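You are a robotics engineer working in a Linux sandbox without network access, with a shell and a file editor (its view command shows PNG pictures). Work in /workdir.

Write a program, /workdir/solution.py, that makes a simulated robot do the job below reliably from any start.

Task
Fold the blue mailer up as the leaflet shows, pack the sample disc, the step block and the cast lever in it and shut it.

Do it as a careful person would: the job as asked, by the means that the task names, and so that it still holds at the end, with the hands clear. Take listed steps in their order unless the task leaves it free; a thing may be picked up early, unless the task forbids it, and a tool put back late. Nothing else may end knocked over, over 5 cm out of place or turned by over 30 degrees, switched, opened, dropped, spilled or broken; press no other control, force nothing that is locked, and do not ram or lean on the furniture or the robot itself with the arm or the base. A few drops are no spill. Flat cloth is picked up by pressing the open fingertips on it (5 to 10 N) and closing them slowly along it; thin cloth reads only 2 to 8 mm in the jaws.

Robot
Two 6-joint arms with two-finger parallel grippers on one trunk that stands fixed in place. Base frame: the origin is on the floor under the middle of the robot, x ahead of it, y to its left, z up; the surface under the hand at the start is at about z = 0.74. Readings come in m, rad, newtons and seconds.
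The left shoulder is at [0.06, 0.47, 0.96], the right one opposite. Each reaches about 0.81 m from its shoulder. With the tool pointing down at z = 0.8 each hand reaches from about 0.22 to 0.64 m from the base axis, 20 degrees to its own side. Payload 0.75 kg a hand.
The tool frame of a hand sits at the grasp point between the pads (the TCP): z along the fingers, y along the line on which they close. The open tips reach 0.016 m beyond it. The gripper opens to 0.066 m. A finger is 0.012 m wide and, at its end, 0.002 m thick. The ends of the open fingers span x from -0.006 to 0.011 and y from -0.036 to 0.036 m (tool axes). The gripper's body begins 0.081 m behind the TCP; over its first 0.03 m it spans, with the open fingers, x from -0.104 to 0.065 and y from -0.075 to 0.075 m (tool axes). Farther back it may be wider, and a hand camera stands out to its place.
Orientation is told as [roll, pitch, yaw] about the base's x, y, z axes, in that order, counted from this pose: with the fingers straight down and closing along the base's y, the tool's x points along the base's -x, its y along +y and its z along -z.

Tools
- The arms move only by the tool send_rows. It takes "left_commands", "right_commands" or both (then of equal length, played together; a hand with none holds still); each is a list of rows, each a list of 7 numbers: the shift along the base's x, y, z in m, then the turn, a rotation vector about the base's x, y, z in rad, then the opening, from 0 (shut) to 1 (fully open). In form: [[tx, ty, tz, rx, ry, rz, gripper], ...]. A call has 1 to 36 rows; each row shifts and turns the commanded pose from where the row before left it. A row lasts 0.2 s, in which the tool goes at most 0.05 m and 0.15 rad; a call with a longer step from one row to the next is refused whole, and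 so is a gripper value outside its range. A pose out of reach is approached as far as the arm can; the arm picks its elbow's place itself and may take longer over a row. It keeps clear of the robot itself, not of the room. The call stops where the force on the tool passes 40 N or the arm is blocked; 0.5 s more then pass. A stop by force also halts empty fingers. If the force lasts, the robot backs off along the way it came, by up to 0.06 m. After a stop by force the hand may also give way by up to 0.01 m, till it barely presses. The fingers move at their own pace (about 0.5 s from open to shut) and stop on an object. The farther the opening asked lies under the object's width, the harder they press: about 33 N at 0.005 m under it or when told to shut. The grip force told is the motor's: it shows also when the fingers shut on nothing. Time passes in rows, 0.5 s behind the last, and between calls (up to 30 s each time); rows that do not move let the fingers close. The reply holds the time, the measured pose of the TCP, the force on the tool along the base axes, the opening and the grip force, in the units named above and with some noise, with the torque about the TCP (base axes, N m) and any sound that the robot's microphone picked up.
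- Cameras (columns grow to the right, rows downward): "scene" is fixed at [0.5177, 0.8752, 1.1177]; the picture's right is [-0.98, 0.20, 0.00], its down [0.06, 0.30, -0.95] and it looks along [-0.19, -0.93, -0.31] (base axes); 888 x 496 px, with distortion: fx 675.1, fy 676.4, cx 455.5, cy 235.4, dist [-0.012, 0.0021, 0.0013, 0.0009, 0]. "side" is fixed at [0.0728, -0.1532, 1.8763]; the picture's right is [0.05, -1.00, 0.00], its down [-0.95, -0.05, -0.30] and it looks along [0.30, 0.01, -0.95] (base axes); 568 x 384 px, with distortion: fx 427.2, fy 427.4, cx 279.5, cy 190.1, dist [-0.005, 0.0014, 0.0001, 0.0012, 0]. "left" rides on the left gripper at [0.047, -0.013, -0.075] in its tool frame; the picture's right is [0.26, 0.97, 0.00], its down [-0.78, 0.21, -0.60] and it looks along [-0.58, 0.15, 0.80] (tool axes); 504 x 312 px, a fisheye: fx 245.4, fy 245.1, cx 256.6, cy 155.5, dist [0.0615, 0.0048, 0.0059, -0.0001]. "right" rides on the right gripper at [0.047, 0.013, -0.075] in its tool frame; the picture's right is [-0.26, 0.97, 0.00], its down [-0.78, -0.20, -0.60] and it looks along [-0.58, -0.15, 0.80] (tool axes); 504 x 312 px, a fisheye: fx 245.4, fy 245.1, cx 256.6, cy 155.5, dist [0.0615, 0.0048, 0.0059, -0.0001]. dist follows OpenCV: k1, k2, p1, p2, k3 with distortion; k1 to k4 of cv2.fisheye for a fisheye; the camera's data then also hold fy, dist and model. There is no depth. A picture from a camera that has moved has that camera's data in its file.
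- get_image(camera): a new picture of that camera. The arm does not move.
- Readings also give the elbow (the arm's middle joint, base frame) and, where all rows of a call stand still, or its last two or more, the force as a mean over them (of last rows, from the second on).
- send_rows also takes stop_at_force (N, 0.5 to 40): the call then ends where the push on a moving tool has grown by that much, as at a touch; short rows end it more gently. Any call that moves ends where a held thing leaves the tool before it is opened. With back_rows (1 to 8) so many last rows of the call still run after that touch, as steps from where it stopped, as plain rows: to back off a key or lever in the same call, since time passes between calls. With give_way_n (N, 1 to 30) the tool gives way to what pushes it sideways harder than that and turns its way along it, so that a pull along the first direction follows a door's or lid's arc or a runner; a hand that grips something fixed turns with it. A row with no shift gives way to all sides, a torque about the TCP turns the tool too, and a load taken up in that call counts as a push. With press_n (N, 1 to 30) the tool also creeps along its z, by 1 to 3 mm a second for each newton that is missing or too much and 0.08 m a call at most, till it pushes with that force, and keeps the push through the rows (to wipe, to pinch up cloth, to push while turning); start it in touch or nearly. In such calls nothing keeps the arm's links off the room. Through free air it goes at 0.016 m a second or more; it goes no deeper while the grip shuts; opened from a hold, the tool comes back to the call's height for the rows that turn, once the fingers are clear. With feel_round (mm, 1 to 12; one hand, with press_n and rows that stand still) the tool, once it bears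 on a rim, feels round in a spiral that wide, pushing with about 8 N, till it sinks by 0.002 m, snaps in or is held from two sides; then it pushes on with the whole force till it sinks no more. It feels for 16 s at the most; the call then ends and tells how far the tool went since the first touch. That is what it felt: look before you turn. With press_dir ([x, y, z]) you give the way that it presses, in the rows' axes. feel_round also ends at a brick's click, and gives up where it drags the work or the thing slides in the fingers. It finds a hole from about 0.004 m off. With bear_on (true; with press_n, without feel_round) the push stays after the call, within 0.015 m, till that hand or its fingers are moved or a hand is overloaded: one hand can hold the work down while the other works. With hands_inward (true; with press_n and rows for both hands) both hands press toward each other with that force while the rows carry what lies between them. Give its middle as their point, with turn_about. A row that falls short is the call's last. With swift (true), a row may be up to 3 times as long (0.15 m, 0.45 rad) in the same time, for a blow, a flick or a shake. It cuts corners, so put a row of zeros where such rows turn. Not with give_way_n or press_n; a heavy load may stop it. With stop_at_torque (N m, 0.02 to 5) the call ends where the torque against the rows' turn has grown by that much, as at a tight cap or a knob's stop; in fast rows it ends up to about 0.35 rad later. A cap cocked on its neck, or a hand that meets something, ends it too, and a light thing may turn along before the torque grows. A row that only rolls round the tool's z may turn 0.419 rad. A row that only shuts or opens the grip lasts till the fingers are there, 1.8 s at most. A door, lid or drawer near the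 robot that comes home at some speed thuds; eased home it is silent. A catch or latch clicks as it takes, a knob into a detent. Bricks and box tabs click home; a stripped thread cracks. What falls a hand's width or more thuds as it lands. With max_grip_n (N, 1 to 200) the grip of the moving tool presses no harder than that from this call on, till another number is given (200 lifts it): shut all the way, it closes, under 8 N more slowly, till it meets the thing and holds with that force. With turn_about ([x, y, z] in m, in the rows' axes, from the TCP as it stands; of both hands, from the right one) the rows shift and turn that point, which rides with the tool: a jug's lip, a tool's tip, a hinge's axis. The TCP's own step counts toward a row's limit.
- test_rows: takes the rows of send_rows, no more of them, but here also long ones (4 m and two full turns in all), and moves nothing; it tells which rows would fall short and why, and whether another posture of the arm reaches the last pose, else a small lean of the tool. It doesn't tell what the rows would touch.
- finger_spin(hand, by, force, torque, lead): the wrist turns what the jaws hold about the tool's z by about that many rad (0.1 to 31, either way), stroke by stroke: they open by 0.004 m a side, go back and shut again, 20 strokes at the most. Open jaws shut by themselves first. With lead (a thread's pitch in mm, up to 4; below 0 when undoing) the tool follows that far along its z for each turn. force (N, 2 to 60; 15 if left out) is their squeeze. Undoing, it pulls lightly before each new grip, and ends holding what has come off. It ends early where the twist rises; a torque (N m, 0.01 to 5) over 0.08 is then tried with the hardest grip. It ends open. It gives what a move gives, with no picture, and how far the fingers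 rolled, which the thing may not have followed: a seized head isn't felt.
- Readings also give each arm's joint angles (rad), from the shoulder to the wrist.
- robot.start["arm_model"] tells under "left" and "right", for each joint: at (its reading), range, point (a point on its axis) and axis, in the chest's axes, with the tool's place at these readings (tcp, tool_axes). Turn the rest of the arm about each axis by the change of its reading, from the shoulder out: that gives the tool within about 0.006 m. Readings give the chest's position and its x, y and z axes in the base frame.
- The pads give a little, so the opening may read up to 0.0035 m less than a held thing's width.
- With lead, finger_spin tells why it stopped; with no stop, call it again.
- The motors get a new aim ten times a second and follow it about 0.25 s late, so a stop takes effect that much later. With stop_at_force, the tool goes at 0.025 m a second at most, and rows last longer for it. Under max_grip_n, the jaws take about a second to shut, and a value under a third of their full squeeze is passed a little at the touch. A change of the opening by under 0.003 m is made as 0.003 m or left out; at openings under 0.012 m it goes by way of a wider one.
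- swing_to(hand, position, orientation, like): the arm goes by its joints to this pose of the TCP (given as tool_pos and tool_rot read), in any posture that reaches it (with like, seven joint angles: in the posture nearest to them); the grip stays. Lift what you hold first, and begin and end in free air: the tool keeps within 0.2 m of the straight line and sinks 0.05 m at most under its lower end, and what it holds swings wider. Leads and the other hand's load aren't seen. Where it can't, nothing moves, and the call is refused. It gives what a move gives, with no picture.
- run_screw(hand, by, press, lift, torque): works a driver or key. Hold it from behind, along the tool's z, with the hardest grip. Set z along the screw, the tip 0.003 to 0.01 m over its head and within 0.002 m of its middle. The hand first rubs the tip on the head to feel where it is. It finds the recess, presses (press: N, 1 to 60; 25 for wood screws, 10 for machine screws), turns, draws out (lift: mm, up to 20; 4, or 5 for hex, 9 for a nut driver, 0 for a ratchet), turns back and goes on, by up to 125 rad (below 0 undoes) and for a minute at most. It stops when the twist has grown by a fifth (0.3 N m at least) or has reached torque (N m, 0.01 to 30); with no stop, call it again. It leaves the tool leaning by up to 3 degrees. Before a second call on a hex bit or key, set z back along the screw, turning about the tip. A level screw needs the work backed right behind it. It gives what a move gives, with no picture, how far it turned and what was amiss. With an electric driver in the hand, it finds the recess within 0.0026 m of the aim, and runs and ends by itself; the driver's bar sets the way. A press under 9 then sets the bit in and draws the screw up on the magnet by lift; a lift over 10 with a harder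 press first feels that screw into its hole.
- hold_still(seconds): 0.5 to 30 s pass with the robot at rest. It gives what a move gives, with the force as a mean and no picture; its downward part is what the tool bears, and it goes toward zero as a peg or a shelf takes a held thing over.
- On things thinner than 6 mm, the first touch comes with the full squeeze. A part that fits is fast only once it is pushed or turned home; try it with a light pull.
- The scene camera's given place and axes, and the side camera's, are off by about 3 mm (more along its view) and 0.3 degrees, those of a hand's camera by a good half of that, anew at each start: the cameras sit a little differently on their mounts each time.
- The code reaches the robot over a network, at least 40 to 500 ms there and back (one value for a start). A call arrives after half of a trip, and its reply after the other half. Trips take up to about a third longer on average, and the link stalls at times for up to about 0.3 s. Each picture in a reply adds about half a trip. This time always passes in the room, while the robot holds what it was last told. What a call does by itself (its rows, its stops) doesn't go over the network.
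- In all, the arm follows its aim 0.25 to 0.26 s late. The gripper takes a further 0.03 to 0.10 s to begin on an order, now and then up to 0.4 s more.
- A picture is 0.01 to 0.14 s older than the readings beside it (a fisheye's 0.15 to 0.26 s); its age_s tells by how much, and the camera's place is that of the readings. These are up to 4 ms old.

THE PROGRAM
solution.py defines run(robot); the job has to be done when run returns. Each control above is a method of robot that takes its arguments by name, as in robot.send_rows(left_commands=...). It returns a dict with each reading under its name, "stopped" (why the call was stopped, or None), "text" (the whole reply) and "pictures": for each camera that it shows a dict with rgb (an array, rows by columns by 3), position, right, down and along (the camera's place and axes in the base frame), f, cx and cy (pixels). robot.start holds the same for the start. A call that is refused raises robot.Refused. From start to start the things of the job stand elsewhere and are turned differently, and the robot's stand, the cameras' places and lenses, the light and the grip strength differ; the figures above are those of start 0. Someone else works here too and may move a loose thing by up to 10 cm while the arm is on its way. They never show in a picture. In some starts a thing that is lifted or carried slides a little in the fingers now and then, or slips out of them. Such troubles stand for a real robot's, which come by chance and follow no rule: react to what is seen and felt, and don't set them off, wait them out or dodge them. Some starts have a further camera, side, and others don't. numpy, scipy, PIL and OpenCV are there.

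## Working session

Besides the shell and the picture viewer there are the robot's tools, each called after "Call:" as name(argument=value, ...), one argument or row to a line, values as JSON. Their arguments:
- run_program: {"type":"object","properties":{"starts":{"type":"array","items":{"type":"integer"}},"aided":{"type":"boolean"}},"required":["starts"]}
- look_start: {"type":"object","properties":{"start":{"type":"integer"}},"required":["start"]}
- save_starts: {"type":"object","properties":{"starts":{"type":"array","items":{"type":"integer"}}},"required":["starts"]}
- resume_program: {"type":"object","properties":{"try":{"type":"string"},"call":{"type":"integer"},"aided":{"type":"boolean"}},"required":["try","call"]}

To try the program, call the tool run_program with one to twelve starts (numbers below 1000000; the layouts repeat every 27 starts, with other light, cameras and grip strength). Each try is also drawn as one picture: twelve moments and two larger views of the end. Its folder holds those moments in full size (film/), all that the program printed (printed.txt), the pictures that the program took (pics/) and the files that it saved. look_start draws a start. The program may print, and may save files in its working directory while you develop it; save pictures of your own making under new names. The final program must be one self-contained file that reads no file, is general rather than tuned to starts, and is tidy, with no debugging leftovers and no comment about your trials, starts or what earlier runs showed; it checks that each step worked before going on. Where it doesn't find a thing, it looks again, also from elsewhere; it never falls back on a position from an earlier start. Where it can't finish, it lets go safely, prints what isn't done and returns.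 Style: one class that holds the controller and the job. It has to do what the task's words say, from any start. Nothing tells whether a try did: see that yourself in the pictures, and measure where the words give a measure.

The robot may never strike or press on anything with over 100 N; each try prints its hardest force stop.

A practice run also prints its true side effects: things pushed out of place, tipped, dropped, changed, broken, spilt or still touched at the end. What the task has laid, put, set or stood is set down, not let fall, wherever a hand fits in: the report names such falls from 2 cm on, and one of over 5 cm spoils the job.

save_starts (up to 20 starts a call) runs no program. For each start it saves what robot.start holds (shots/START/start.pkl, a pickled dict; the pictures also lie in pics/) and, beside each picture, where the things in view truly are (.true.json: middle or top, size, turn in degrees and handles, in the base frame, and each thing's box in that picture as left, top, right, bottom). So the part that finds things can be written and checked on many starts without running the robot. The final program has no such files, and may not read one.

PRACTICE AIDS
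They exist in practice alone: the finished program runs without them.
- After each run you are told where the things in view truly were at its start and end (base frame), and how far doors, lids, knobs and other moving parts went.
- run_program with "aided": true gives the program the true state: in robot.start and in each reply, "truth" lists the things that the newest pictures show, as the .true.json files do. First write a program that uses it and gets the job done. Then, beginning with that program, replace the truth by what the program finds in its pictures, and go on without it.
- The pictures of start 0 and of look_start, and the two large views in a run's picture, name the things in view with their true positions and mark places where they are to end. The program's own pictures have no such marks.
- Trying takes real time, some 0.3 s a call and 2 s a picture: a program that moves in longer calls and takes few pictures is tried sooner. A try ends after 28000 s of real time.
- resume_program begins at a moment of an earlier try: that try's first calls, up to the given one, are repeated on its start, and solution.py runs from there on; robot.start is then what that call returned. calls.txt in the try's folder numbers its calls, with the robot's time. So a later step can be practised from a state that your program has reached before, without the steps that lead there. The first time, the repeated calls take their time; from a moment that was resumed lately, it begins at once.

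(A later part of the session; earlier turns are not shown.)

```bash
cd /workdir && sed -n 1290,1590p solution.py
```

```text
                continue
            self.go(hand, view, rest=1)
            if not self.spy(hand, name) or np.hypot(*np.subtract(self.parts[name], seen)[:2]) > 15:
                continue
            place = (*self.parts[name][:2], place[2] if name == "disc" else wrap(self.parts[name][2], place[2], 180))
            opening = JAWS if name == "disc" else 56.0
            self.go(hand, self.over_part(hand, place, 60, opening), self.over_part(hand, place, 28, opening))
            self.settle(hand)
            self.go(hand, self.over_part(hand, place, 3, opening), speed=80)
            self.go(hand, self.by(hand, 0, 0), rest=3)
            if abs(self.width(hand) - WIDTHS[name]) < 6:
                self.laden = hand
                del self.parts[name]
                self.go(hand, self.by(hand, UP * 29), speed=100)
                return hand
            self.go(hand, *[self.by(hand, 0, JAWS)] * 3, self.by(hand, UP * 87, JAWS))
        raise Trouble(f"the {name} could not be gripped")

    def set_down(self, hand):
        self.settle(hand)
        self.land(hand, step=2)
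        self.laden = None
        self.go(hand, self.by(hand, 0, self.width(hand) + 9), rest=2)
        self.go(hand, self.by(hand, UP * 100))

    def park(self, name):
        """Put a part at the side of the table, clear of the folding."""
        hand = self.pick(name)
        others = [place[:2] for other, place in self.parts.items() if other != name]
        x = max((430, 330, 530), key=lambda x: min(110, *(np.hypot(x - a, 440 * SIDE[hand] - b) for a, b in others)))
        place = (x, 440 * SIDE[hand], 0.0)
        self.go(hand, self.over_part(hand, place, 32, 0), self.over_part(hand, place, 14, 0), speed=150)
        self.set_down(hand)
        self.parts[name] = place

    def over_slot(self, hand, name, height, opening=0.0, aside=0.0):
        """The jaws over a part's place in the box, or beside the box."""
        x, y = SLOTS[name]
        place = (*self.room(hand, x - 20 * aside, y + aside * (210 * SIDE[hand] - y), 0)[:2], self.box["yaw"] + 180)
        return self.over_part(hand, place, height, opening, -4 * np.sign(y))

    def stow(self, name):
        """Take a part into the box; the hand turns while its body is well away from the lid."""
        hand = self.pick(name)
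        s, (x, y) = SIDE[hand], self.goal[hand][:2]
        clear = self.box["y"] + 330 * s
        self.go(hand, self.by(hand, [0, s * max(0, s * (clear - y)), 0]),
                self.over_part(hand, (min(x, 330), clear, self.box["yaw"] + 180), 32, 0),
                self.over_slot(hand, name, 32, 0, 1), speed=150)
        self.settle(hand)
        self.go(hand, self.over_slot(hand, name, 96, 0, 0.85), self.over_slot(hand, name, 96),
                self.over_slot(hand, name, 20), speed=150)
        self.set_down(hand)
        return hand

    def in_box(self, hand, name):
        """How well a picture from above shows the part in the box, from 0 to 1."""
        self.go(hand, self.over_slot(hand, name, 108, JAWS), rest=2)
        cam = self.placed(self.picture(hand))
        found = search_parts([cam], self.packed + [name], lambda points: self.over_base(points, -12))
        self.go(hand, self.over_slot(hand, name, 108, JAWS, 1.2))
        self.go_home(*HANDS)
        return found[name][0]

    def clear_table(self):
        self.find_parts()
        for name in sorted(SLOTS, key=lambda name: -abs(self.parts[name][1])):
            x, y, _ = self.parts[name]
            if abs(y) < 425 or x > 545:
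                self.park(name)
                self.go_home(*HANDS)

    def pack(self, name):
        """Put a part in the box, and see that it lies there."""
        self.bring("lid", 20)
        if name not in self.parts:
            return self.trace(name)
        before = self.room("left", 0, 0, 0)[:2]
        score = self.in_box(self.stow(name), name)
        self.look()
        if score > 0.55 and np.linalg.norm(self.room("left", 0, 0, 0)[:2] - before) < 15:
            self.packed.append(name)

    def trace(self, name):
        """Find out where a part has got to that was picked up: on the table or in the box."""
        try:
            self.find_parts()
        except Trouble:
            hand = "left" if SLOTS[name][1] >= 0 else "right"
            self.go(hand, self.over_slot(hand, name, 108, JAWS, 1.2))
            if self.in_box(hand, name) < 0.3:
                raise
            self.packed.append(name)

    def pack_parts(self):
        for name in SLOTS:
            self.until(lambda: name in self.packed, f"the {name} is not in the box", self.pack, name)

    # --------------------------------------------------------------------------- shutting

    def on_tuck(self, hand, lid, tuck, slant, flip, aside=0.0, opening=0.0):
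        """The jaws astride the tuck flap, slanting in from the hand's own side."""
        s = SIDE[hand]
        point, R = self.spot("tuck", 275, (aside - 15) * s, {"lid": lid, "tuck": tuck})
        along, across = R @ [-cos(slant), -s * sin(slant), 0], R[:, 2] * s * flip
        tool = turn(UP * self.box["yaw"]) @ np.c_[np.cross(across, along), across, along]
        return pose_of(hand, self.room(hand, *point)[:3], tool, opening)

    def take_tuck(self, hand, slant, flip):
        """Grip the tuck flap and stand the lid upright by it."""
        def at(lid, aside, opening):
            return self.on_tuck(hand, lid, -lid, slant, flip, aside, opening)

        lid = 0.9 * self.box["lid"]
        self.go(hand, at(lid, 190, JAWS), at(lid, 125, JAWS))
        self.settle(hand, within=5)
        self.go(hand, at(lid, 70, JAWS), at(-3, 0, JAWS))
        self.settle(hand)
        self.go(hand, at(-3, 0, 0), rest=2)
        self.box["lid"] = -3.0
        if not 0.8 < self.width(hand) < 6:
            raise Trouble("the tuck flap is not between the jaws")

    def fold_wing(self, hand, gap=12.0):
        """Fold a wing flat on the lid between the jaws, while the other hand holds the lid."""
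        s, holder, wing = SIDE[hand], OTHER[hand], f"{hand} wing"

        def at(angle, force=0.0, shift=(0, 0, 0), behind=12.0):
            point, R = self.spot(wing, 203, 131 * s, {wing: angle}, np.interp(angle, (0, 70), (-10, -2)))
            rear = self.spot("lid", 203, 0)[0][0] + behind
            opening = np.clip(rear - point[0], 0, JAWS)
            return self.room(hand, *point + shift + [opening / 2, 0, 0], np.interp(angle, (0, 70), (-102, -90)) * s, 68,
                             -90 * s, opening, R @ UP * force)

        if self.box[wing] > 80:
            return
        self.bring("lid", 35)
        self.take_tuck(holder, 30, 1)
        self.look({"lid": -8})
        start = min(self.box[wing], 0) - 8
        self.go(hand, at(start, 0, (25, 90 * s, 30)), at(start, 0, (15, 5 * s, 0)))
        self.settle(hand)
        self.go(hand, *[at(angle, 2) for angle in np.linspace(start + 10, 145, 10)], speed=100)
        self.go(hand, changed(at(168, 0, behind=2), 0, gap), rest=2)
        self.call("hold_still", seconds=3)
        self.go(hand, *[at(angle) for angle in (140, 110, 85)], at(85, 0, (0, 40 * s, 10)), at(85, 0, (0, 110 * s, 40)))
        self.go(holder, *[self.on_tuck(holder, -3, 3, 30, 1, aside, JAWS) for aside in (0, 0, 190)])
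        self.go_home(*HANDS)
        self.look({wing: 98, "lid": -16}, 12)
        if self.box[wing] < 80:
            raise Trouble(f"the {wing} is not folded in")

    def behind_wall(self, out=0.0, aside=0.0):
        return self.room("left", 64 + out, 48 + aside, 45, -132, 65, -90, 0)

    def back_up(self):
        """Put the left fingertips behind the box, so that it cannot slide away."""
        self.go("left", self.behind_wall(45, 140), self.behind_wall(20, 20))
        self.settle("left")
        self.go("left", self.behind_wall(), speed=60)
        self.look()

    def fold_tuck(self):
        """Crease the tuck flap by bending it far over in the jaws."""
        def at(tuck, aside=0.0, opening=0.0):
            return self.on_tuck("right", -3 - 22 * tuck / 115, tuck, 15, -1, aside, opening)

        self.take_tuck("right", 15, -1)
        self.go("right", *[at(tuck) for tuck in np.linspace(15, 115, 8)], speed=100)
        self.call("hold_still", seconds=3)
        self.go("right", at(90), at(65), at(65, 0, 50), at(65, 0, 50))
        self.go("right", self.by("right", -70 * attitude(self.goal["right"])[:, 2]))
        self.go("right", self.by("right", (0, -150, 0)))
        self.go_home("right")
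        self.look({"lid": -14, "tuck": 61})

    def over_tuck(self, lid, tuck, lift=0.0, force=0.0):
        """The jaws astride the tuck flap's crease: the front fingertip on the flap, the rear one on the lid."""
        angles = {"lid": lid, "tuck": tuck}
        front = self.spot("tuck", np.interp(lid, (60, 75), (292, 279)), 20, angles, -HALF - lift)[0]
        rear, R = self.spot("lid", 210, 20, angles, -HALF)
        pitch = max(lid + tuck / 2 - 90, np.interp(tuck, (70, 110), (-5, -25)))
        across = np.array([cos(pitch), 0, sin(pitch)])
        opening = np.interp(tuck, (85, 108), (JAWS, min(JAWS, (rear - front) @ R[:, 2] / (across @ R[:, 2]))))
        lean = (pitch, np.interp(lid, (-10, 50), (34, 10)))
        return self.room("right", *front + across * opening / 2, heading(lean), np.hypot(*lean), 90, opening,
                         force * (R[:, 2] - R[:, 0]))

    def on_lid(self, lid, force=0.0, lift=0.0):
        """The open jaws upright, the rear fingertip on the lid and the other in front of the box."""
        point, R = self.spot("lid", 208, 20, {"lid": lid}, -HALF - lift)
        return self.room("right", *point - [JAWS / 2, 0, 0], 90, 10, 90, JAWS, R[:, 2] * force)

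    def tuck_inside(self):
        return self.box["tuck"] > 80 and self.spot("tuck", 313, 0)[0][2] < 70

    def reopen_lid(self):
        """Swing the lid back with the fingertips under the tuck flap."""
        def at(lid, aside=0.0):
            return self.room("right", *self.spot("tuck", 277, -66 - aside, {"lid": lid}, 22)[0], 90, 62, 90)

        lid = self.box["lid"]
        self.go("right", changed(at(lid, 130), UP * 40), at(lid, 60))
        self.settle("right")
        self.go("right", *[at(angle) for angle in np.linspace(lid, -32, 10)], speed=100)
        self.call("hold_still", seconds=5)
        self.go("right", at(-15), at(15), at(15, 110))
        self.go_home("right")
        self.look({"lid": 20, "tuck": 55}, 14)
        self.back_up()

    def steer_tuck(self):
        """Lower the lid with the tuck flap bent in, until the flap is well inside the front wall."""
        lid, tuck = self.box["lid"], self.box["tuck"]
        above = self.over_tuck(lid, tuck, 40)
        aside = changed(above, turn(UP * self.box["yaw"]) @ [0, -170, 0])
        self.go("right", aside, above, self.over_tuck(lid, tuck, 18))
        self.settle("right")
        steps = ((10, 112), (22, 116), (35, 120), (48, 120), (58, 120), (67, 116), (74, 110))
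        for a, b in [(lid, tuck), (lid + 8, max(tuck, 92))] + [step for step in steps if step[0] > lid + 12]:
            self.go("right", self.over_tuck(a, b, 0, 1.5), speed=80)
            if self.pose("right")[2] - self.goal["right"][2] > 14:
                raise Trouble("the tuck flap did not go in")
            if a == 48:
                self.settle("right", within=3, tries=2)

    def lower_lid(self):
        if self.tuck_inside():
            self.go("right", changed(self.on_lid(55, 0, 50), (0, -150, 0)), self.on_lid(55, 0, 50))
            self.settle("right")
        else:
            self.steer_tuck()
        for a in (76, 84, 91):
            self.go("right", self.on_lid(a, 2), speed=80)
            if self.pose("right")[2] - self.goal["right"][2] > 16:
                raise Trouble("the lid does not go down")
        self.go("right", self.on_lid(91, 6))
        self.call("hold_still", seconds=10)
        self.go("right", self.on_lid(91, 0, 20), self.on_lid(91, 0, 90), speed=60)
        self.go("left", self.behind_wall(25, 20), self.behind_wall(45, 140))
        self.go_home(*HANDS)
        self.look({"lid": 90, "tuck": 88})

    def shut(self):
        """Crease the tuck flap and lower the lid with the right hand, while the left one backs the box."""
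        if self.box["lid"] > 86:
            return
        self.back_up()
        self.until(lambda: self.box["lid"] < 25 or self.tuck_inside(), "the lid does not open again", self.reopen_lid)
        self.until(lambda: self.box["tuck"] > 38, "the tuck flap is not creased", self.fold_tuck)
        self.lower_lid()
        if self.box["lid"] <= 86:
            raise Trouble("the lid is not shut")

    # ---------------------------------------------------------------------------- the job

    def stages(self):
        """For each stage: its name, the creases that it may leave at any angle, its method and its arguments."""
        ears = {end: [f"{hand} {end} ear" for hand in HANDS] for end in ("front", "back")}
        return [("finding the blank", [], self.survey),
                ("clearing the table", [], self.clear_table),
                ("raising the front wall", ["front", *ears["front"]], self.raise_front_wall),
                ("raising the back wall", ["back", "lid", *ears["back"]], self.raise_back_wall),
                *[(f"folding the {hand} side", [f"{hand} outer", f"{hand} top", f"{hand} inner"], self.fold_side, hand)
                  for hand in HANDS],
                ("packing the parts", [], self.pack_parts),
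                *[(f"folding the {hand} wing", [f"{hand} wing", "lid"], self.fold_wing, hand)
                  for hand in ("right", "left")],
                ("shutting the lid", ["lid", "tuck"], self.shut)]

    def attempt(self, name, creases, method, *arguments):
        """Do a stage; after a trouble let go, look at what has become of the mailer and take the stage up again."""
        for tries in range(8):
            try:
                if tries:
                    self.let_go()
                    if self.bent:
                        self.look_about(creases)
                method(*arguments)
                return True
            except (Trouble, self.robot.Refused) as trouble:
                print(f"{name}: {trouble}")
        return False

    def run(self):
        stages = self.stages()
        while stages and self.attempt(*stages[0]):
            stages.pop(0)
        if stages:
            with suppress(Trouble, self.robot.Refused):
                self.let_go()
            print("Not done: " + ", ".join(stage[0] for stage in stages))


def run(robot):
    Job(robot).run()
```

```bash
cd /workdir && ls runs/124_start4022 | head -20; head -5 runs/124_start4022/calls.txt; grep -n -i "stop\|limit" runs/124_start4022/calls.txt | head; cat full.sh; cat src/dev.py
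```

```text
calls.txt
film
film.png
pics
printed.txt
solution.py
1 4.6 s send_rows
2 5.6 s send_rows
3 6.6 s send_rows
4 6.8 s get_image
5 7.3 s get_image
#!/bin/bash
# full.sh [first stage] [last stage, exclusive] [resume run] [call]
R=""; [ -n "$3" ] && R=",(\"$3\",$4)"
/workdir/mk.sh <<EOF
def run(robot):
    j=Dev(robot$R); j.span=(${1:-0},${2:-99})
    try: j.run()
    except Exception:
        import traceback; print(traceback.format_exc())
EOF

# ======================================================================== development only
import pickle, os, sys, time, re
np.set_printoptions(precision=1, suppress=True, linewidth=200)
def print(*a, _p=print, **k):
    if os.path.basename(sys.argv[0]) in ('d.py', 'a.py', 'b.py', 'c.py', '-', '-c'): return _p(*a, **k)
    with open('log.txt', 'a') as f: _p(*a, file=f)
DBG = []
TRUE = {'front': 'front wall', 'back': 'back wall', 'lid': 'lid', 'tuck': 'tuck flap'}
for _h in HANDS:
    TRUE.update({f'{_h} {a}': f'{_h} {b}' for a, b in (('outer', 'outer wall'), ('top', 'wall top'), ('inner', 'inner wall'), ('back ear', 'back ear'), ('front ear', 'front ear'), ('wing', 'lid wing'))})
def short(k): return k if ' ' not in k else ''.join(w[0] for w in k.split()).upper()
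def truebox(T, old=None, since=-1):
    m = T['blue mailer']; st = dict(old or dict.fromkeys(NAMES[1:], 0.)); st.update(x=m['centre'][0]*1000, y=m['centre'][1]*1000, yaw=wrap(m['yaw']+90.))
    for k, n in TRUE.items():
        if n in T and T[n].get('n', 0) >= since: st[k] = T[n]['now']
    return st
def boxtext(b): return re.sub(r'([LR])O=(89|9[01]) .T=[89]. .I=(9.|10.)( .BE=90)?( .FE=90)?', r'\1+', f"({b['x']:.0f},{b['y']:.0f},{b['yaw']:.1f}) " + ' '.join(f'{short(k)}={b[k]:.0f}' for k in NAMES[1:] if abs(b[k]) > 1.4))
class Dev(Job):
    def __init__(s, robot, resume=None):
        s.n = 0; s.truth = {}; s.log = {}; s.mem = {}; s.heard = ''; s.laden = False
        if resume:
            st = pickle.load(open(f'/workdir/runs/{resume[0]}/state.pkl', 'rb'))
            s.__dict__.update(pickle.loads(st[resume[1]])); s.robot = robot; s.log = {k: v for k, v in st.items() if k <= s.n}
            s.__dict__.setdefault('bent', {k for k in NAMES[1:] if abs(s.box[k]) > 8}); s.__dict__.pop('span', None); s.__dict__.setdefault('gains', {}); s.mem = {}
            s.goal = {h: np.r_[g, 0, 0, 0][:10] for h, g in s.goal.items()}
            old = {h: s.read(h)[0] for h in HANDS}; s.reading.update({k: v for k, v in robot.start.items() if k != 'pictures'}); s.note(robot.start)
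            print('resumed; hands differ by', *[s.read(h)[0] - old[h] for h in HANDS])
        else:
            Job.__init__(s, robot); s.note(robot.start); s.cams = list(robot.start['pictures'])
    def note(s, r):
        for t in r.get('truth', []): s.truth[t['name'].replace('blue mailer ', '')] = dict(t, n=s.n)
        s.reading.pop('truth', None)
    def save(s):
        s.log[s.n] = pickle.dumps({k: v for k, v in s.__dict__.items() if k not in ('robot', 'log', 'views', 'rgb')}); pickle.dump(s.log, open('state.pkl', 'wb'))
    def call(s, name, **kw):
        r = Job.call(s, name, **kw); s.n += 1; s.note(r); s.save()
        if name == 'get_image': s.rgb = np.asarray(r['pictures'][kw['camera']]['rgb'])
        if name != 'get_image':
            extra = [l for l in r['text'].split('\n') if not l.startswith(('t:', 'left_', 'right_', 'chest', 'left joints', 'right joints', 'stops so far', 'truth', 'head pan'))]
            if extra: print('   #', s.n, [e[:200] for e in extra])
        return r
    def picture(s, name):
        cam = Job.picture(s, name); cv2.imwrite(f'p{s.n:03d}_{name}.png', s.rgb[..., ::-1])
        pickle.dump(({k: v for k, v in vars(cam).items() if k in ('p', 'R', 'fisheye', 'f', 'c', 'k', 'name', 'hand')}, s.offsets, s.mounts, s.box, s.truth, s.reading), open(f'p{s.n:03d}_{name}.pkl', 'wb'))
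        return cam
    def move(s, *a, **k):
        r = Job.move(s, *a, **k); s.save(); return r
    def mark(s, tag):
        s.save(); print('==== MARK', tag, s.n, 't', s.reading['t'])
    def snap(s, *names): return [s.picture(n) for n in names if n in s.cams]
    def logged(s, f, *a, **k):
        n = s.n; prior = dict(s.box)
        try: f(s, *a, **k)
        finally:
            if 'blue mailer' in s.truth:
                t = truebox(s.truth, s.box, n + 1); b = s.box
                d = f"d({b['x']-t['x']:.1f},{b['y']-t['y']:.1f},{wrap(b['yaw']-t['yaw']):.1f}) " + ' '.join(f'{short(k)}={t[k]:.0f}' for k in NAMES[1:] if abs(b[k] - t[k]) > 4.5)
            else: t = s.box; d = ''
            pickle.dump(({**prior, **(dict(a[0]) if a else {})}, dict(a[0]) if a else {}, a[1] if len(a) > 1 else 6, t, s.goal, sys._getframe(2).f_code.co_name, list(s.locked), set(s.bent), a[2:]), open(f'look{n + 1:03d}.pkl', 'wb'))
            print(f'{n + 1:3d} look', boxtext(s.box), f'[{s.fit.good} {s.fit.share:.2f} x{s.fits}]', d); s.save()
    def look(s, *a): s.logged(Job.look, *a)
    def look_at_blank(s): s.logged(Job.look_at_blank)
    span = (0, 99); patience = 2
    def stages(s): return Job.stages(s)[s.span[0]:s.span[1]]
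    def trouble(s, name):
        s.mem[name] = s.mem.get(name, 0) + 1; print('==== TROUBLE', s.n); s.save(); return s.mem[name] >= s.patience
    def cheat(s): s.box = truebox(s.truth, s.box)
    def show(s, h, tag=''):
        p = s.pose(h); print(f'{s.n:3d} {tag} {h[0]} at', s.local(p) if s.box else p[:3], 'err', turn(UP * -s.box['yaw']) @ (p - s.goal[h])[:3], 'F', turn(UP * -s.box['yaw']) @ -s.force(h), f'w {s.width(h):.1f}')
    def angles(s, tag=''):
        if 'blue mailer' in s.truth: print(f'{s.n:3d} {tag} TRUE', boxtext(truebox(s.truth, None, s.n - 1)), 'tilt', s.truth['blue mailer']['tilt'])
def qof(h,p,R):
    A=joint_axes(h,p,R); S,E,W=A[0][1],A[2][1],A[3][1]; n,f,m,z=A[1][0],A[3][0],A[4][0],A[5][0]; u=np.degrees(np.arccos((E-S)[2]/306))*np.sign((E-S)[:2]@(W-S)[:2])
    return np.array([heading(W-S),u,-np.degrees(np.arcsin(f[2]))-u,np.degrees(np.arctan2(np.cross(n,m)@f,n@m)),np.degrees(np.arccos(f@z)),np.degrees(np.arctan2(np.cross(m,R[:,1])@z,m@R[:,1]))])
def tabtext(j, h):
    if f'{h} inner wall' not in j.truth: return ''
    d = lambda a: np.array([cos(a), sin(a)]); o, t, i = [j.truth[f'{h} {k}']['now'] for k in ('outer wall', 'wall top', 'inner wall')]
    q = np.array([98.3, 1.4]) + 68.9 * d(o) + 6.9 * d(o + t) + 70 * d(o + t + i); return f'{o} {t} {i} tab {q[0]:.2f} {q[1]:.2f}'
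PART = {'disc': 'sample disc', 'block': 'step block', 'lever': 'cast lever'}
def trueparts(j):
    print('true parts', {k: (j.local([*np.array(t['centre'][:2]) * 1000, 0])[:2].round(0).tolist(), round(wrap(t['yaw'] - j.box['yaw'], 0, 180)), t['tilt']) for k, n in PART.items() for t in [j.truth.get(n)] if t})
def partstext(j, found):
    o = f'{j.n}'
    for k, (sc, x, y, a) in found.items():
        t = j.truth.get(PART[k]); o += f' | {k} {sc:.2f} ({x:.0f},{y:.0f},{a:.0f})' + (f" d({x-t['centre'][0]*1000:.0f},{y-t['centre'][1]*1000:.0f},{wrap(a-t['yaw'],0,180) if k!='disc' else 0:.0f})" if t else '')
    return o
```

Call:
run_program(
  starts=[4030,4031,4033,4036,4039,4042],
)

```text
start 4030: the program ran to its end; ended at 1239 s after 726 calls; force stops 1, the hardest at 40 N; side effects: none; picture: runs/125_start4030/film.png
truly, at the start (base frame, m): blue mailer middle [0.324, -0.132, 0.741], turned -108.0 degrees; sample disc middle [0.52, 0.239, 0.748], turned 123.0 degrees; blue mailer inside top [0.328, -0.134, 0.743], turned -108.0 degrees; step block middle [0.422, 0.277, 0.748], turned 173.0 degrees; cast lever middle [0.446, -0.361, 0.748], turned 120.0 degrees; blue mailer right back ear middle [0.376, -0.278, 0.741], turned to 0.0 degrees (shut 90.0, open 0.0); blue mailer right lid wing middle [0.47, -0.299, 0.741], turned to 0.0 degrees (shut 90.0, open 0.0); blue mailer back wall middle [0.416, -0.162, 0.741], turned to -0.0 degrees (shut 90.0, open 0.0); blue mailer lid middle [0.505, -0.192, 0.741], turned to -0.0 degrees (shut 90.0, open 0.0); blue mailer left inner wall middle [0.389, 0.065, 0.741], turned to 0.0 degrees (shut 90.0, open 0.0); blue mailer right outer wall middle [0.283, -0.259, 0.741], turned to 0.0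 degrees (shut 90.0, open 0.0); blue mailer left wall top middle [0.378, 0.03, 0.741], turned to 0.0 degrees (shut 90.0, open 0.0); blue mailer right wall top middle [0.271, -0.295, 0.741], turned to 0.0 degrees (shut 90.0, open 0.0); blue mailer left front ear middle [0.273, 0.014, 0.741], turned to -0.0 degrees (shut 90.0, open 0.0); blue mailer left outer wall middle [0.366, -0.006, 0.741], turned to 0.0 degrees (shut 90.0, open 0.0); blue mailer right inner wall middle [0.259, -0.33, 0.741], turned to 0.0 degrees (shut 90.0, open 0.0)
truly, at the end (base frame, m): blue mailer middle [0.341, -0.052, 0.741], turned -77.0 degrees; sample disc middle [0.327, -0.054, 0.751], turned -179.0 degrees; blue mailer inside top [0.345, -0.051, 0.743], turned -77.0 degrees; step block middle [0.334, -0.004, 0.751], turned -168.0 degrees; cast lever middle [0.357, -0.097, 0.751], turned -169.0 degrees; blue mailer right wall top middle [0.363, -0.144, 0.811], turned to 79.7 degrees (shut 90.0, open 0.0); blue mailer right front ear middle [0.33, -0.152, 0.775], turned to 89.6 degrees (shut 90.0, open 0.0); blue mailer right outer wall middle [0.364, -0.147, 0.776], turned to 89.7 degrees (shut 90.0, open 0.0); blue mailer right inner wall middle [0.362, -0.141, 0.778], turned to 99.6 degrees (shut 90.0, open 0.0); blue mailer right lid wing middle [0.361, -0.133, 0.783], turned to 97.0 degrees (shut 90.0, open 0.0); blue mailer right back ear middle [0.395, -0.137, 0.774], turned to 89.6 degrees (shut 90.0, open 0.0); blue mailer lid middle [0.342, -0.052, 0.808], turned to 91.1 degrees (shut 90.0, open 0.0); blue mailer left wall top middle [0.32, 0.041, 0.811], turned to 81.6 degrees (shut 90.0, open 0.0); blue mailer front wall middle [0.281, -0.066, 0.776], turned to 89.3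 degrees (shut 90.0, open 0.0); blue mailer tuck flap middle [0.284, -0.065, 0.775], turned to 88.5 degrees (shut 90.0, open 0.0); blue mailer left back ear middle [0.352, 0.049, 0.774], turned to 89.6 degrees (shut 90.0, open 0.0)
truly, parts that move: blue mailer right back ear turns from 90 (shut) to 0 (open) degrees: 0 at the start, -76 to 156.4 on the way, 89.6 at the end; blue mailer right lid wing turns from 90 (shut) to 0 (open) degrees: 0 at the start, 0 to 169 on the way, 97 at the end; blue mailer back wall turns from 90 (shut) to 0 (open) degrees: -0 at the start, -0 to 161.6 on the way, 91.1 at the end; blue mailer lid turns from 90 (shut) to 0 (open) degrees: -0 at the start, -44 to 91.1 on the way, 91.1 at the end; blue mailer left inner wall turns from 90 (shut) to 0 (open) degrees: 0 at the start, -0.1 to 110.8 on the way, 97.7 at the end; blue mailer right outer wall turns from 90 (shut) to 0 (open) degrees: 0 at the start, 0 to 90.3 on the way, 89.7 at the end; blue mailer left wall top turns from 90 (shut) to 0 (open) degrees: 0 at the start, -0.1 to 98 on the way, 81.6 at the end; blue mailer right wall top turns from 90 (shut) to 0 (open) degrees: 0 at the start, 0 to 98.6 on the way, 79.7 at the end
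raising the front wall: stopped in row 5 (left hand): the force on the tool passed its limit at 40 N (the readings are from after the stop); the commanded pose is now the measured one

start 4031: the program ran to its end; ended at 1246 s after 700 calls; force stops 1, the hardest at 40 N; side effects: none; picture: runs/125_start4031/film.png
truly, at the start (base frame, m): blue mailer middle [0.247, -0.051, 0.741], turned -115.0 degrees; sample disc middle [0.463, 0.166, 0.748], turned 7.0 degrees; blue mailer inside top [0.251, -0.053, 0.743], turned -115.0 degrees; step block middle [0.544, 0.302, 0.748], turned 166.0 degrees; cast lever middle [0.422, -0.314, 0.748], turned -87.0 degrees; blue mailer back wall middle [0.334, -0.092, 0.741], turned to -0.0 degrees (shut 90.0, open 0.0); blue mailer right back ear middle [0.281, -0.202, 0.741], turned to 0.0 degrees (shut 90.0, open 0.0); blue mailer lid middle [0.42, -0.132, 0.741], turned to -0.0 degrees (shut 90.0, open 0.0); blue mailer right lid wing middle [0.372, -0.234, 0.741], turned to 0.0 degrees (shut 90.0, open 0.0); blue mailer right outer wall middle [0.191, -0.171, 0.741], turned to 0.0 degrees (shut 90.0, open 0.0); blue mailer left back ear middle [0.385, 0.02, 0.741], turned to 0.0 degrees (shut 90.0, open 0.0); blue mailer right wall top middle [0.175, -0.206, 0.741], turned to 0.0 degrees (shut 90.0, open 0.0); blue mailer left lid wing middle [0.468, -0.03, 0.741], turned to 0.0 degrees (shut 90.0, open 0.0); blue mailer left inner wall middle [0.336, 0.137, 0.741], turned to 0.0 degrees (shut 90.0, open 0.0); blue mailer tuck flap middle [0.502, -0.171, 0.741], turned to -0.0 degrees (shut 90.0, open 0.0); blue mailer left wall top middle [0.32, 0.104, 0.741], turned to 0.0 degrees (shut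 90.0, open 0.0)
truly, at the end (base frame, m): blue mailer middle [0.332, -0.056, 0.741], turned -76.0 degrees; sample disc middle [0.32, -0.054, 0.751], turned 25.0 degrees; blue mailer inside top [0.336, -0.055, 0.743], turned -76.0 degrees; step block middle [0.329, -0.006, 0.751], turned 13.0 degrees; cast lever middle [0.351, -0.105, 0.751], turned -163.0 degrees; blue mailer right wall top middle [0.356, -0.148, 0.811], turned to 81.5 degrees (shut 90.0, open 0.0); blue mailer right outer wall middle [0.356, -0.152, 0.776], turned to 89.7 degrees (shut 90.0, open 0.0); blue mailer right inner wall middle [0.355, -0.145, 0.778], turned to 97.9 degrees (shut 90.0, open 0.0); blue mailer right lid wing middle [0.354, -0.138, 0.783], turned to 96.3 degrees (shut 90.0, open 0.0); blue mailer right back ear middle [0.388, -0.14, 0.774], turned to 89.6 degrees (shut 90.0, open 0.0); blue mailer lid middle [0.332, -0.056, 0.808], turned to 91.2 degrees (shut 90.0, open 0.0); blue mailer front wall middle [0.272, -0.072, 0.776], turned to 89.4 degrees (shut 90.0, open 0.0); blue mailer tuck flap middle [0.275, -0.071, 0.775], turned to 88.4 degrees (shut 90.0, open 0.0); blue mailer left wall top middle [0.308, 0.036, 0.811], turned to 82.0 degrees (shut 90.0, open 0.0); blue mailer left back ear middle [0.34, 0.044, 0.774], turned to 89.6 degrees (shut 90.0, open 0.0); blue mailer left outer wall middle [0.307, 0.039, 0.776], turned to 89.7 degrees (shut 90.0, open 0.0)
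truly, parts that move: blue mailer back wall turns from 90 (shut) to 0 (open) degrees: -0 at the start, -0 to 161.9 on the way, 91 at the end; blue mailer right back ear turns from 90 (shut) to 0 (open) degrees: 0 at the start, -77.2 to 156.4 on the way, 89.6 at the end; blue mailer lid turns from 90 (shut) to 0 (open) degrees: -0 at the start, -47.7 to 91.5 on the way, 91.2 at the end; blue mailer right lid wing turns from 90 (shut) to 0 (open) degrees: 0 at the start, 0 to 167.2 on the way, 96.3 at the end; blue mailer right outer wall turns from 90 (shut) to 0 (open) degrees: 0 at the start, -0.1 to 90.3 on the way, 89.7 at the end; blue mailer left back ear turns from 90 (shut) to 0 (open) degrees: 0 at the start, -77.2 to 155.9 on the way, 89.6 at the end; blue mailer right wall top turns from 90 (shut) to 0 (open) degrees: 0 at the start, 0 to 98.3 on the way, 81.5 at the end; blue mailer left lid wing turns from 90 (shut) to 0 (open) degrees: 0 at the start, 0 to 166.5 on the way, 95.8 at the end
raising the front wall: stopped in row 4 (left hand): the force on the tool passed its limit at 40 N (the readings are from after the stop); the commanded pose is now the measured one

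start 4033: the program ran to its end; ended at 1211 s after 659 calls; force stops 0; side effects: none; picture: runs/125_start4033/film.png
truly, at the start (base frame, m): blue mailer middle [0.344, 0.007, 0.741], turned -93.0 degrees; sample disc middle [0.569, 0.255, 0.748], turned -180.0 degrees; blue mailer inside top [0.348, 0.007, 0.743], turned -93.0 degrees; step block middle [0.594, 0.429, 0.748], turned 9.0 degrees; cast lever middle [0.533, -0.218, 0.748], turned -68.0 degrees; blue mailer right outer wall middle [0.338, -0.125, 0.741], turned to 0.0 degrees (shut 90.0, open 0.0); blue mailer right wall top middle [0.336, -0.163, 0.741], turned to 0.0 degrees (shut 90.0, open 0.0); blue mailer right back ear middle [0.433, -0.12, 0.741], turned to 0.0 degrees (shut 90.0, open 0.0); blue mailer right front ear middle [0.244, -0.111, 0.741], turned to -0.0 degrees (shut 90.0, open 0.0); blue mailer right inner wall middle [0.334, -0.201, 0.741], turned to 0.0 degrees (shut 90.0, open 0.0); blue mailer back wall middle [0.44, 0.003, 0.741], turned to -0.0 degrees (shut 90.0, open 0.0); blue mailer front wall middle [0.249, 0.012, 0.741], turned to 0.0 degrees (shut 90.0, open 0.0); blue mailer right lid wing middle [0.53, -0.114, 0.741], turned to 0.0 degrees (shut 90.0, open 0.0); blue mailer lid middle [0.535, -0.002, 0.741], turned to -0.0 degrees (shut 90.0, open 0.0); blue mailer left inner wall middle [0.354, 0.215, 0.741], turned to 0.0 degrees (shut 90.0, open 0.0); blue mailer left wall top middle [0.352, 0.178, 0.741], turned to 0.0 degrees (shut 90.0, open 0.0)
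truly, at the end (base frame, m): blue mailer middle [0.335, -0.055, 0.741], turned -75.0 degrees; sample disc middle [0.325, -0.059, 0.751], turned -135.0 degrees; blue mailer inside top [0.339, -0.054, 0.743], turned -75.0 degrees; step block middle [0.334, -0.01, 0.751], turned -165.0 degrees; cast lever middle [0.36, -0.1, 0.751], turned 17.0 degrees; blue mailer right wall top middle [0.36, -0.147, 0.811], turned to 81.8 degrees (shut 90.0, open 0.0); blue mailer right front ear middle [0.327, -0.156, 0.775], turned to 89.6 degrees (shut 90.0, open 0.0); blue mailer right outer wall middle [0.361, -0.15, 0.776], turned to 89.7 degrees (shut 90.0, open 0.0); blue mailer right inner wall middle [0.359, -0.143, 0.777], turned to 97.6 degrees (shut 90.0, open 0.0); blue mailer right lid wing middle [0.358, -0.135, 0.783], turned to 97.5 degrees (shut 90.0, open 0.0); blue mailer right back ear middle [0.392, -0.138, 0.774], turned to 89.6 degrees (shut 90.0, open 0.0); blue mailer lid middle [0.335, -0.055, 0.808], turned to 91.1 degrees (shut 90.0, open 0.0); blue mailer front wall middle [0.275, -0.071, 0.776], turned to 89.3 degrees (shut 90.0, open 0.0); blue mailer tuck flap middle [0.278, -0.071, 0.775], turned to 88.5 degrees (shut 90.0, open 0.0); blue mailer left wall top middle [0.31, 0.037, 0.811], turned to 81.0 degrees (shut 90.0, open 0.0); blue mailer left back ear middle [0.342, 0.046, 0.774], turned to 89.6 degrees (shut 90.0, open 0.0)
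truly, parts that move: blue mailer right outer wall turns from 90 (shut) to 0 (open) degrees: 0 at the start, 0 to 90.3 on the way, 89.7 at the end; blue mailer right wall top turns from 90 (shut) to 0 (open) degrees: 0 at the start, 0 to 98.3 on the way, 81.8 at the end; blue mailer right back ear turns from 90 (shut) to 0 (open) degrees: 0 at the start, -76.5 to 157.2 on the way, 89.6 at the end; blue mailer right front ear turns from 90 (shut) to 0 (open) degrees: -0 at the start, -76.1 to 156 on the way, 89.6 at the end; blue mailer right inner wall turns from 90 (shut) to 0 (open) degrees: 0 at the start, -0.1 to 102 on the way, 97.6 at the end; blue mailer back wall turns from 90 (shut) to 0 (open) degrees: -0 at the start, -0.1 to 161.7 on the way, 91.1 at the end; blue mailer front wall turns from 90 (shut) to 0 (open) degrees: 0 at the start, 0 to 160.5 on the way, 89.3 at the end; blue mailer right lid wing turns from 90 (shut) to 0 (open) degrees: 0 at the start, 0 to 169.2 on the way, 97.5 at the end

start 4036: the program ran to its end; ended at 1104 s after 654 calls; force stops 0; side effects: none; picture: runs/125_start4036/film.png
truly, at the start (base frame, m): blue mailer middle [0.323, -0.026, 0.741], turned -121.0 degrees; sample disc middle [0.466, 0.293, 0.748], turned -141.0 degrees; blue mailer inside top [0.327, -0.028, 0.743], turned -121.0 degrees; step block middle [0.353, 0.368, 0.748], turned -38.0 degrees; cast lever middle [0.485, -0.358, 0.748], turned 131.0 degrees; blue mailer left inner wall middle [0.429, 0.154, 0.741], turned to 0.0 degrees (shut 90.0, open 0.0); blue mailer left wall top middle [0.41, 0.121, 0.741], turned to 0.0 degrees (shut 90.0, open 0.0); blue mailer left front ear middle [0.304, 0.128, 0.741], turned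 to -0.0 degrees (shut 90.0, open 0.0); blue mailer left outer wall middle [0.391, 0.089, 0.741], turned to 0.0 degrees (shut 90.0, open 0.0); blue mailer left back ear middle [0.467, 0.032, 0.741], turned to 0.0 degrees (shut 90.0, open 0.0); blue mailer right outer wall middle [0.256, -0.14, 0.741], turned to 0.0 degrees (shut 90.0, open 0.0); blue mailer right front ear middle [0.179, -0.083, 0.741], turned to -0.0 degrees (shut 90.0, open 0.0); blue mailer right wall top middle [0.236, -0.173, 0.741], turned to 0.0 degrees (shut 90.0, open 0.0); blue mailer front wall middle [0.241, 0.023, 0.741], turned to 0.0 degrees (shut 90.0, open 0.0); blue mailer right back ear middle [0.342, -0.179, 0.741], turned to 0.0 degrees (shut 90.0, open 0.0); blue mailer back wall middle [0.406, -0.075, 0.741], turned to -0.0 degrees (shut 90.0, open 0.0)
truly, at the end (base frame, m): blue mailer middle [0.328, -0.058, 0.741], turned -75.0 degrees; step block middle [0.321, -0.009, 0.751], turned -165.0 degrees; cast lever middle [0.348, -0.106, 0.751], turned -162.0 degrees; blue mailer right wall top middle [0.352, -0.15, 0.811], turned to 81.0 degrees (shut 90.0, open 0.0); blue mailer right front ear middle [0.319, -0.158, 0.775], turned to 89.6 degrees (shut 90.0, open 0.0); blue mailer right outer wall middle [0.353, -0.153, 0.776], turned to 89.7 degrees (shut 90.0, open 0.0); blue mailer right inner wall middle [0.351, -0.146, 0.778], turned to 98.3 degrees (shut 90.0, open 0.0); blue mailer right lid wing middle [0.35, -0.138, 0.783], turned to 97.7 degrees (shut 90.0, open 0.0); blue mailer right back ear middle [0.384, -0.141, 0.774], turned to 89.6 degrees (shut 90.0, open 0.0); blue mailer lid middle [0.328, -0.057, 0.808], turned to 91.3 degrees (shut 90.0, open 0.0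); blue mailer front wall middle [0.268, -0.073, 0.776], turned to 89.4 degrees (shut 90.0, open 0.0); blue mailer tuck flap middle [0.271, -0.073, 0.775], turned to 88.3 degrees (shut 90.0, open 0.0); blue mailer left wall top middle [0.303, 0.034, 0.811], turned to 84.3 degrees (shut 90.0, open 0.0); blue mailer left back ear middle [0.335, 0.043, 0.774], turned to 89.6 degrees (shut 90.0, open 0.0); blue mailer left outer wall middle [0.302, 0.038, 0.776], turned to 89.6 degrees (shut 90.0, open 0.0); blue mailer back wall middle [0.387, -0.042, 0.776], turned to 90.9 degrees (shut 90.0, open 0.0)
truly, parts that move: blue mailer left inner wall turns from 90 (shut) to 0 (open) degrees: 0 at the start, -0.1 to 102.1 on the way, 95.1 at the end; blue mailer left wall top turns from 90 (shut) to 0 (open) degrees: 0 at the start, 0 to 98.7 on the way, 84.3 at the end; blue mailer left front ear turns from 90 (shut) to 0 (open) degrees: -0 at the start, -71.2 to 157.2 on the way, 89.6 at the end; blue mailer left outer wall turns from 90 (shut) to 0 (open) degrees: 0 at the start, 0 to 90.3 on the way, 89.6 at the end; blue mailer left back ear turns from 90 (shut) to 0 (open) degrees: 0 at the start, -75.9 to 145.1 on the way, 89.6 at the end; blue mailer right outer wall turns from 90 (shut) to 0 (open) degrees: 0 at the start, 0 to 90.3 on the way, 89.7 at the end; blue mailer right front ear turns from 90 (shut) to 0 (open) degrees: -0 at the start, -71.2 to 159.2 on the way, 89.6 at the end; blue mailer right wall top turns from 90 (shut) to 0 (open) degrees: 0 at the start, 0 to 98.2 on the way, 81 at the end

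start 4039: the program ran to its end; ended at 1323 s after 742 calls; force stops 1, the hardest at 40 N; side effects: none; picture: runs/125_start4039/film.png
truly, at the start (base frame, m): blue mailer middle [0.243, -0.062, 0.741], turned -113.0 degrees; sample disc middle [0.628, 0.066, 0.748], turned -33.0 degrees; blue mailer inside top [0.247, -0.064, 0.743], turned -113.0 degrees; step block middle [0.402, 0.178, 0.748], turned -54.0 degrees; cast lever middle [0.428, -0.343, 0.748], turned 134.0 degrees; blue mailer left inner wall middle [0.323, 0.13, 0.741], turned to 0.0 degrees (shut 90.0, open 0.0); blue mailer left wall top middle [0.309, 0.095, 0.741], turned to 0.0 degrees (shut 90.0, open 0.0); blue mailer left outer wall middle [0.294, 0.061, 0.741], turned to 0.0 degrees (shut 90.0, open 0.0); blue mailer left back ear middle [0.378, 0.015, 0.741], turned to 0.0 degrees (shut 90.0, open 0.0); blue mailer left front ear middle [0.203, 0.087, 0.741], turned to -0.0 degrees (shut 90.0, open 0.0); blue mailer back wall middle [0.332, -0.099, 0.741], turned to -0.0 degrees (shut 90.0, open 0.0); blue mailer right back ear middle [0.284, -0.212, 0.741], turned to 0.0 degrees (shut 90.0, open 0.0); blue mailer lid middle [0.419, -0.135, 0.741], turned to -0.0 degrees (shut 90.0, open 0.0); blue mailer right lid wing middle [0.376, -0.24, 0.741], turned to 0.0 degrees (shut 90.0, open 0.0); blue mailer right outer wall middle [0.192, -0.185, 0.741], turned to 0.0 degrees (shut 90.0, open 0.0); blue mailer left lid wing middle [0.463, -0.031, 0.741], turned to 0.0 degrees (shut 90.0, open 0.0)
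truly, at the end (base frame, m): blue mailer middle [0.324, -0.059, 0.741], turned -74.0 degrees; sample disc middle [0.311, -0.059, 0.751], turned 28.0 degrees; blue mailer inside top [0.328, -0.058, 0.743], turned -74.0 degrees; step block middle [0.322, -0.01, 0.751], turned -164.0 degrees; cast lever middle [0.346, -0.108, 0.751], turned -164.0 degrees; blue mailer right wall top middle [0.351, -0.151, 0.811], turned to 81.2 degrees (shut 90.0, open 0.0); blue mailer right outer wall middle [0.352, -0.154, 0.776], turned to 89.7 degrees (shut 90.0, open 0.0); blue mailer right inner wall middle [0.35, -0.147, 0.778], turned to 98.1 degrees (shut 90.0, open 0.0); blue mailer right lid wing middle [0.348, -0.14, 0.783], turned to 96.5 degrees (shut 90.0, open 0.0); blue mailer lid middle [0.325, -0.059, 0.808], turned to 91.1 degrees (shut 90.0, open 0.0); blue mailer front wall middle [0.265, -0.077, 0.776], turned to 89.3 degrees (shut 90.0, open 0.0); blue mailer tuck flap middle [0.268, -0.076, 0.775], turned to 88.5 degrees (shut 90.0, open 0.0); blue mailer left wall top middle [0.298, 0.032, 0.811], turned to 80.2 degrees (shut 90.0, open 0.0); blue mailer left back ear middle [0.33, 0.041, 0.774], turned to 89.6 degrees (shut 90.0, open 0.0); blue mailer back wall middle [0.383, -0.042, 0.776], turned to 91.1 degrees (shut 90.0, open 0.0); leaflet middle [0.641, -0.453, 0.873], turned -106.0 degrees
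truly, parts that move: blue mailer left inner wall turns from 90 (shut) to 0 (open) degrees: 0 at the start, -0.1 to 110.7 on the way, 99.1 at the end; blue mailer left wall top turns from 90 (shut) to 0 (open) degrees: 0 at the start, 0 to 98.1 on the way, 80.2 at the end; blue mailer left outer wall turns from 90 (shut) to 0 (open) degrees: 0 at the start, 0 to 90.3 on the way, 89.7 at the end; blue mailer left back ear turns from 90 (shut) to 0 (open) degrees: 0 at the start, -77 to 151.5 on the way, 89.6 at the end; blue mailer left front ear turns from 90 (shut) to 0 (open) degrees: -0 at the start, -72.7 to 157.3 on the way, 89.6 at the end; blue mailer back wall turns from 90 (shut) to 0 (open) degrees: -0 at the start, -0 to 161.9 on the way, 91.1 at the end; blue mailer right back ear turns from 90 (shut) to 0 (open) degrees: 0 at the start, -77 to 153.2 on the way, 89.6 at the end; blue mailer lid turns from 90 (shut) to 0 (open) degrees: -0 at the start, -49.6 to 91.2 on the way, 91.1 at the end
raising the front wall: stopped in row 5 (left hand): the force on the tool passed its limit at 40 N (the readings are from after the stop); the commanded pose is now the measured one

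start 4042: the program ran to its end; ended at 1347 s after 676 calls; force stops 0; side effects: none; picture: runs/125_start4042/film.png
truly, at the start (base frame, m): blue mailer middle [0.254, 0.028, 0.741], turned -96.0 degrees; sample disc middle [0.317, 0.292, 0.748], turned 121.0 degrees; blue mailer inside top [0.258, 0.027, 0.743], turned -96.0 degrees; step block middle [0.404, 0.412, 0.748], turned 78.0 degrees; cast lever middle [0.445, -0.401, 0.748], turned -36.0 degrees; blue mailer right back ear middle [0.336, -0.104, 0.741], turned to 0.0 degrees (shut 90.0, open 0.0); blue mailer back wall middle [0.35, 0.018, 0.741], turned to -0.0 degrees (shut 90.0, open 0.0); blue mailer right lid wing middle [0.432, -0.104, 0.741], turned to 0.0 degrees (shut 90.0, open 0.0); blue mailer right outer wall middle [0.24, -0.104, 0.741], turned to 0.0 degrees (shut 90.0, open 0.0); blue mailer lid middle [0.444, 0.008, 0.741], turned to -0.0 degrees (shut 90.0, open 0.0); blue mailer right wall top middle [0.237, -0.142, 0.741], turned to 0.0 degrees (shut 90.0, open 0.0); blue mailer left back ear middle [0.361, 0.14, 0.741], turned to 0.0 degrees (shut 90.0, open 0.0); blue mailer left inner wall middle [0.276, 0.235, 0.741], turned to 0.0 degrees (shut 90.0, open 0.0); blue mailer left wall top middle [0.272, 0.198, 0.741], turned to 0.0 degrees (shut 90.0, open 0.0); blue mailer right inner wall middle [0.233, -0.179, 0.741], turned to 0.0 degrees (shut 90.0, open 0.0); blue mailer left outer wall middle [0.268, 0.16, 0.741], turned to 0.0 degrees (shut 90.0, open 0.0)
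truly, at the end (base frame, m): blue mailer middle [0.331, -0.054, 0.741], turned -75.0 degrees; sample disc middle [0.316, -0.057, 0.751], turned -45.0 degrees; blue mailer inside top [0.335, -0.053, 0.743], turned -75.0 degrees; step block middle [0.322, -0.011, 0.751], turned 14.0 degrees; cast lever middle [0.348, -0.101, 0.751], turned 14.0 degrees; blue mailer right wall top middle [0.355, -0.146, 0.811], turned to 79.9 degrees (shut 90.0, open 0.0); blue mailer right outer wall middle [0.356, -0.149, 0.776], turned to 89.7 degrees (shut 90.0, open 0.0); blue mailer right inner wall middle [0.354, -0.142, 0.778], turned to 99.4 degrees (shut 90.0, open 0.0); blue mailer right lid wing middle [0.353, -0.135, 0.783], turned to 98.0 degrees (shut 90.0, open 0.0); blue mailer right back ear middle [0.387, -0.138, 0.774], turned to 89.6 degrees (shut 90.0, open 0.0); blue mailer lid middle [0.331, -0.054, 0.808], turned to 91.1 degrees (shut 90.0, open 0.0); blue mailer front wall middle [0.271, -0.07, 0.776], turned to 89.3 degrees (shut 90.0, open 0.0); blue mailer tuck flap middle [0.274, -0.069, 0.775], turned to 88.5 degrees (shut 90.0, open 0.0); blue mailer left wall top middle [0.307, 0.038, 0.811], turned to 79.9 degrees (shut 90.0, open 0.0); blue mailer left back ear middle [0.339, 0.046, 0.774], turned to 89.6 degrees (shut 90.0, open 0.0); blue mailer left outer wall middle [0.306, 0.041, 0.776], turned to 89.7 degrees (shut 90.0, open 0.0)
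truly, parts that move: blue mailer right back ear turns from 90 (shut) to 0 (open) degrees: 0 at the start, -76.6 to 158.5 on the way, 89.6 at the end; blue mailer back wall turns from 90 (shut) to 0 (open) degrees: -0 at the start, -0 to 161.8 on the way, 91.1 at the end; blue mailer right lid wing turns from 90 (shut) to 0 (open) degrees: 0 at the start, 0 to 169.6 on the way, 98 at the end; blue mailer right outer wall turns from 90 (shut) to 0 (open) degrees: 0 at the start, 0 to 90.3 on the way, 89.7 at the end; blue mailer lid turns from 90 (shut) to 0 (open) degrees: -0 at the start, -46.6 to 91.1 on the way, 91.1 at the end; blue mailer right wall top turns from 90 (shut) to 0 (open) degrees: 0 at the start, 0 to 98.4 on the way, 79.9 at the end; blue mailer left back ear turns from 90 (shut) to 0 (open) degrees: 0 at the start, -76.6 to 152.3 on the way, 89.6 at the end; blue mailer left inner wall turns from 90 (shut) to 0 (open) degrees: 0 at the start, -0.1 to 111.3 on the way, 99.4 at the end
```

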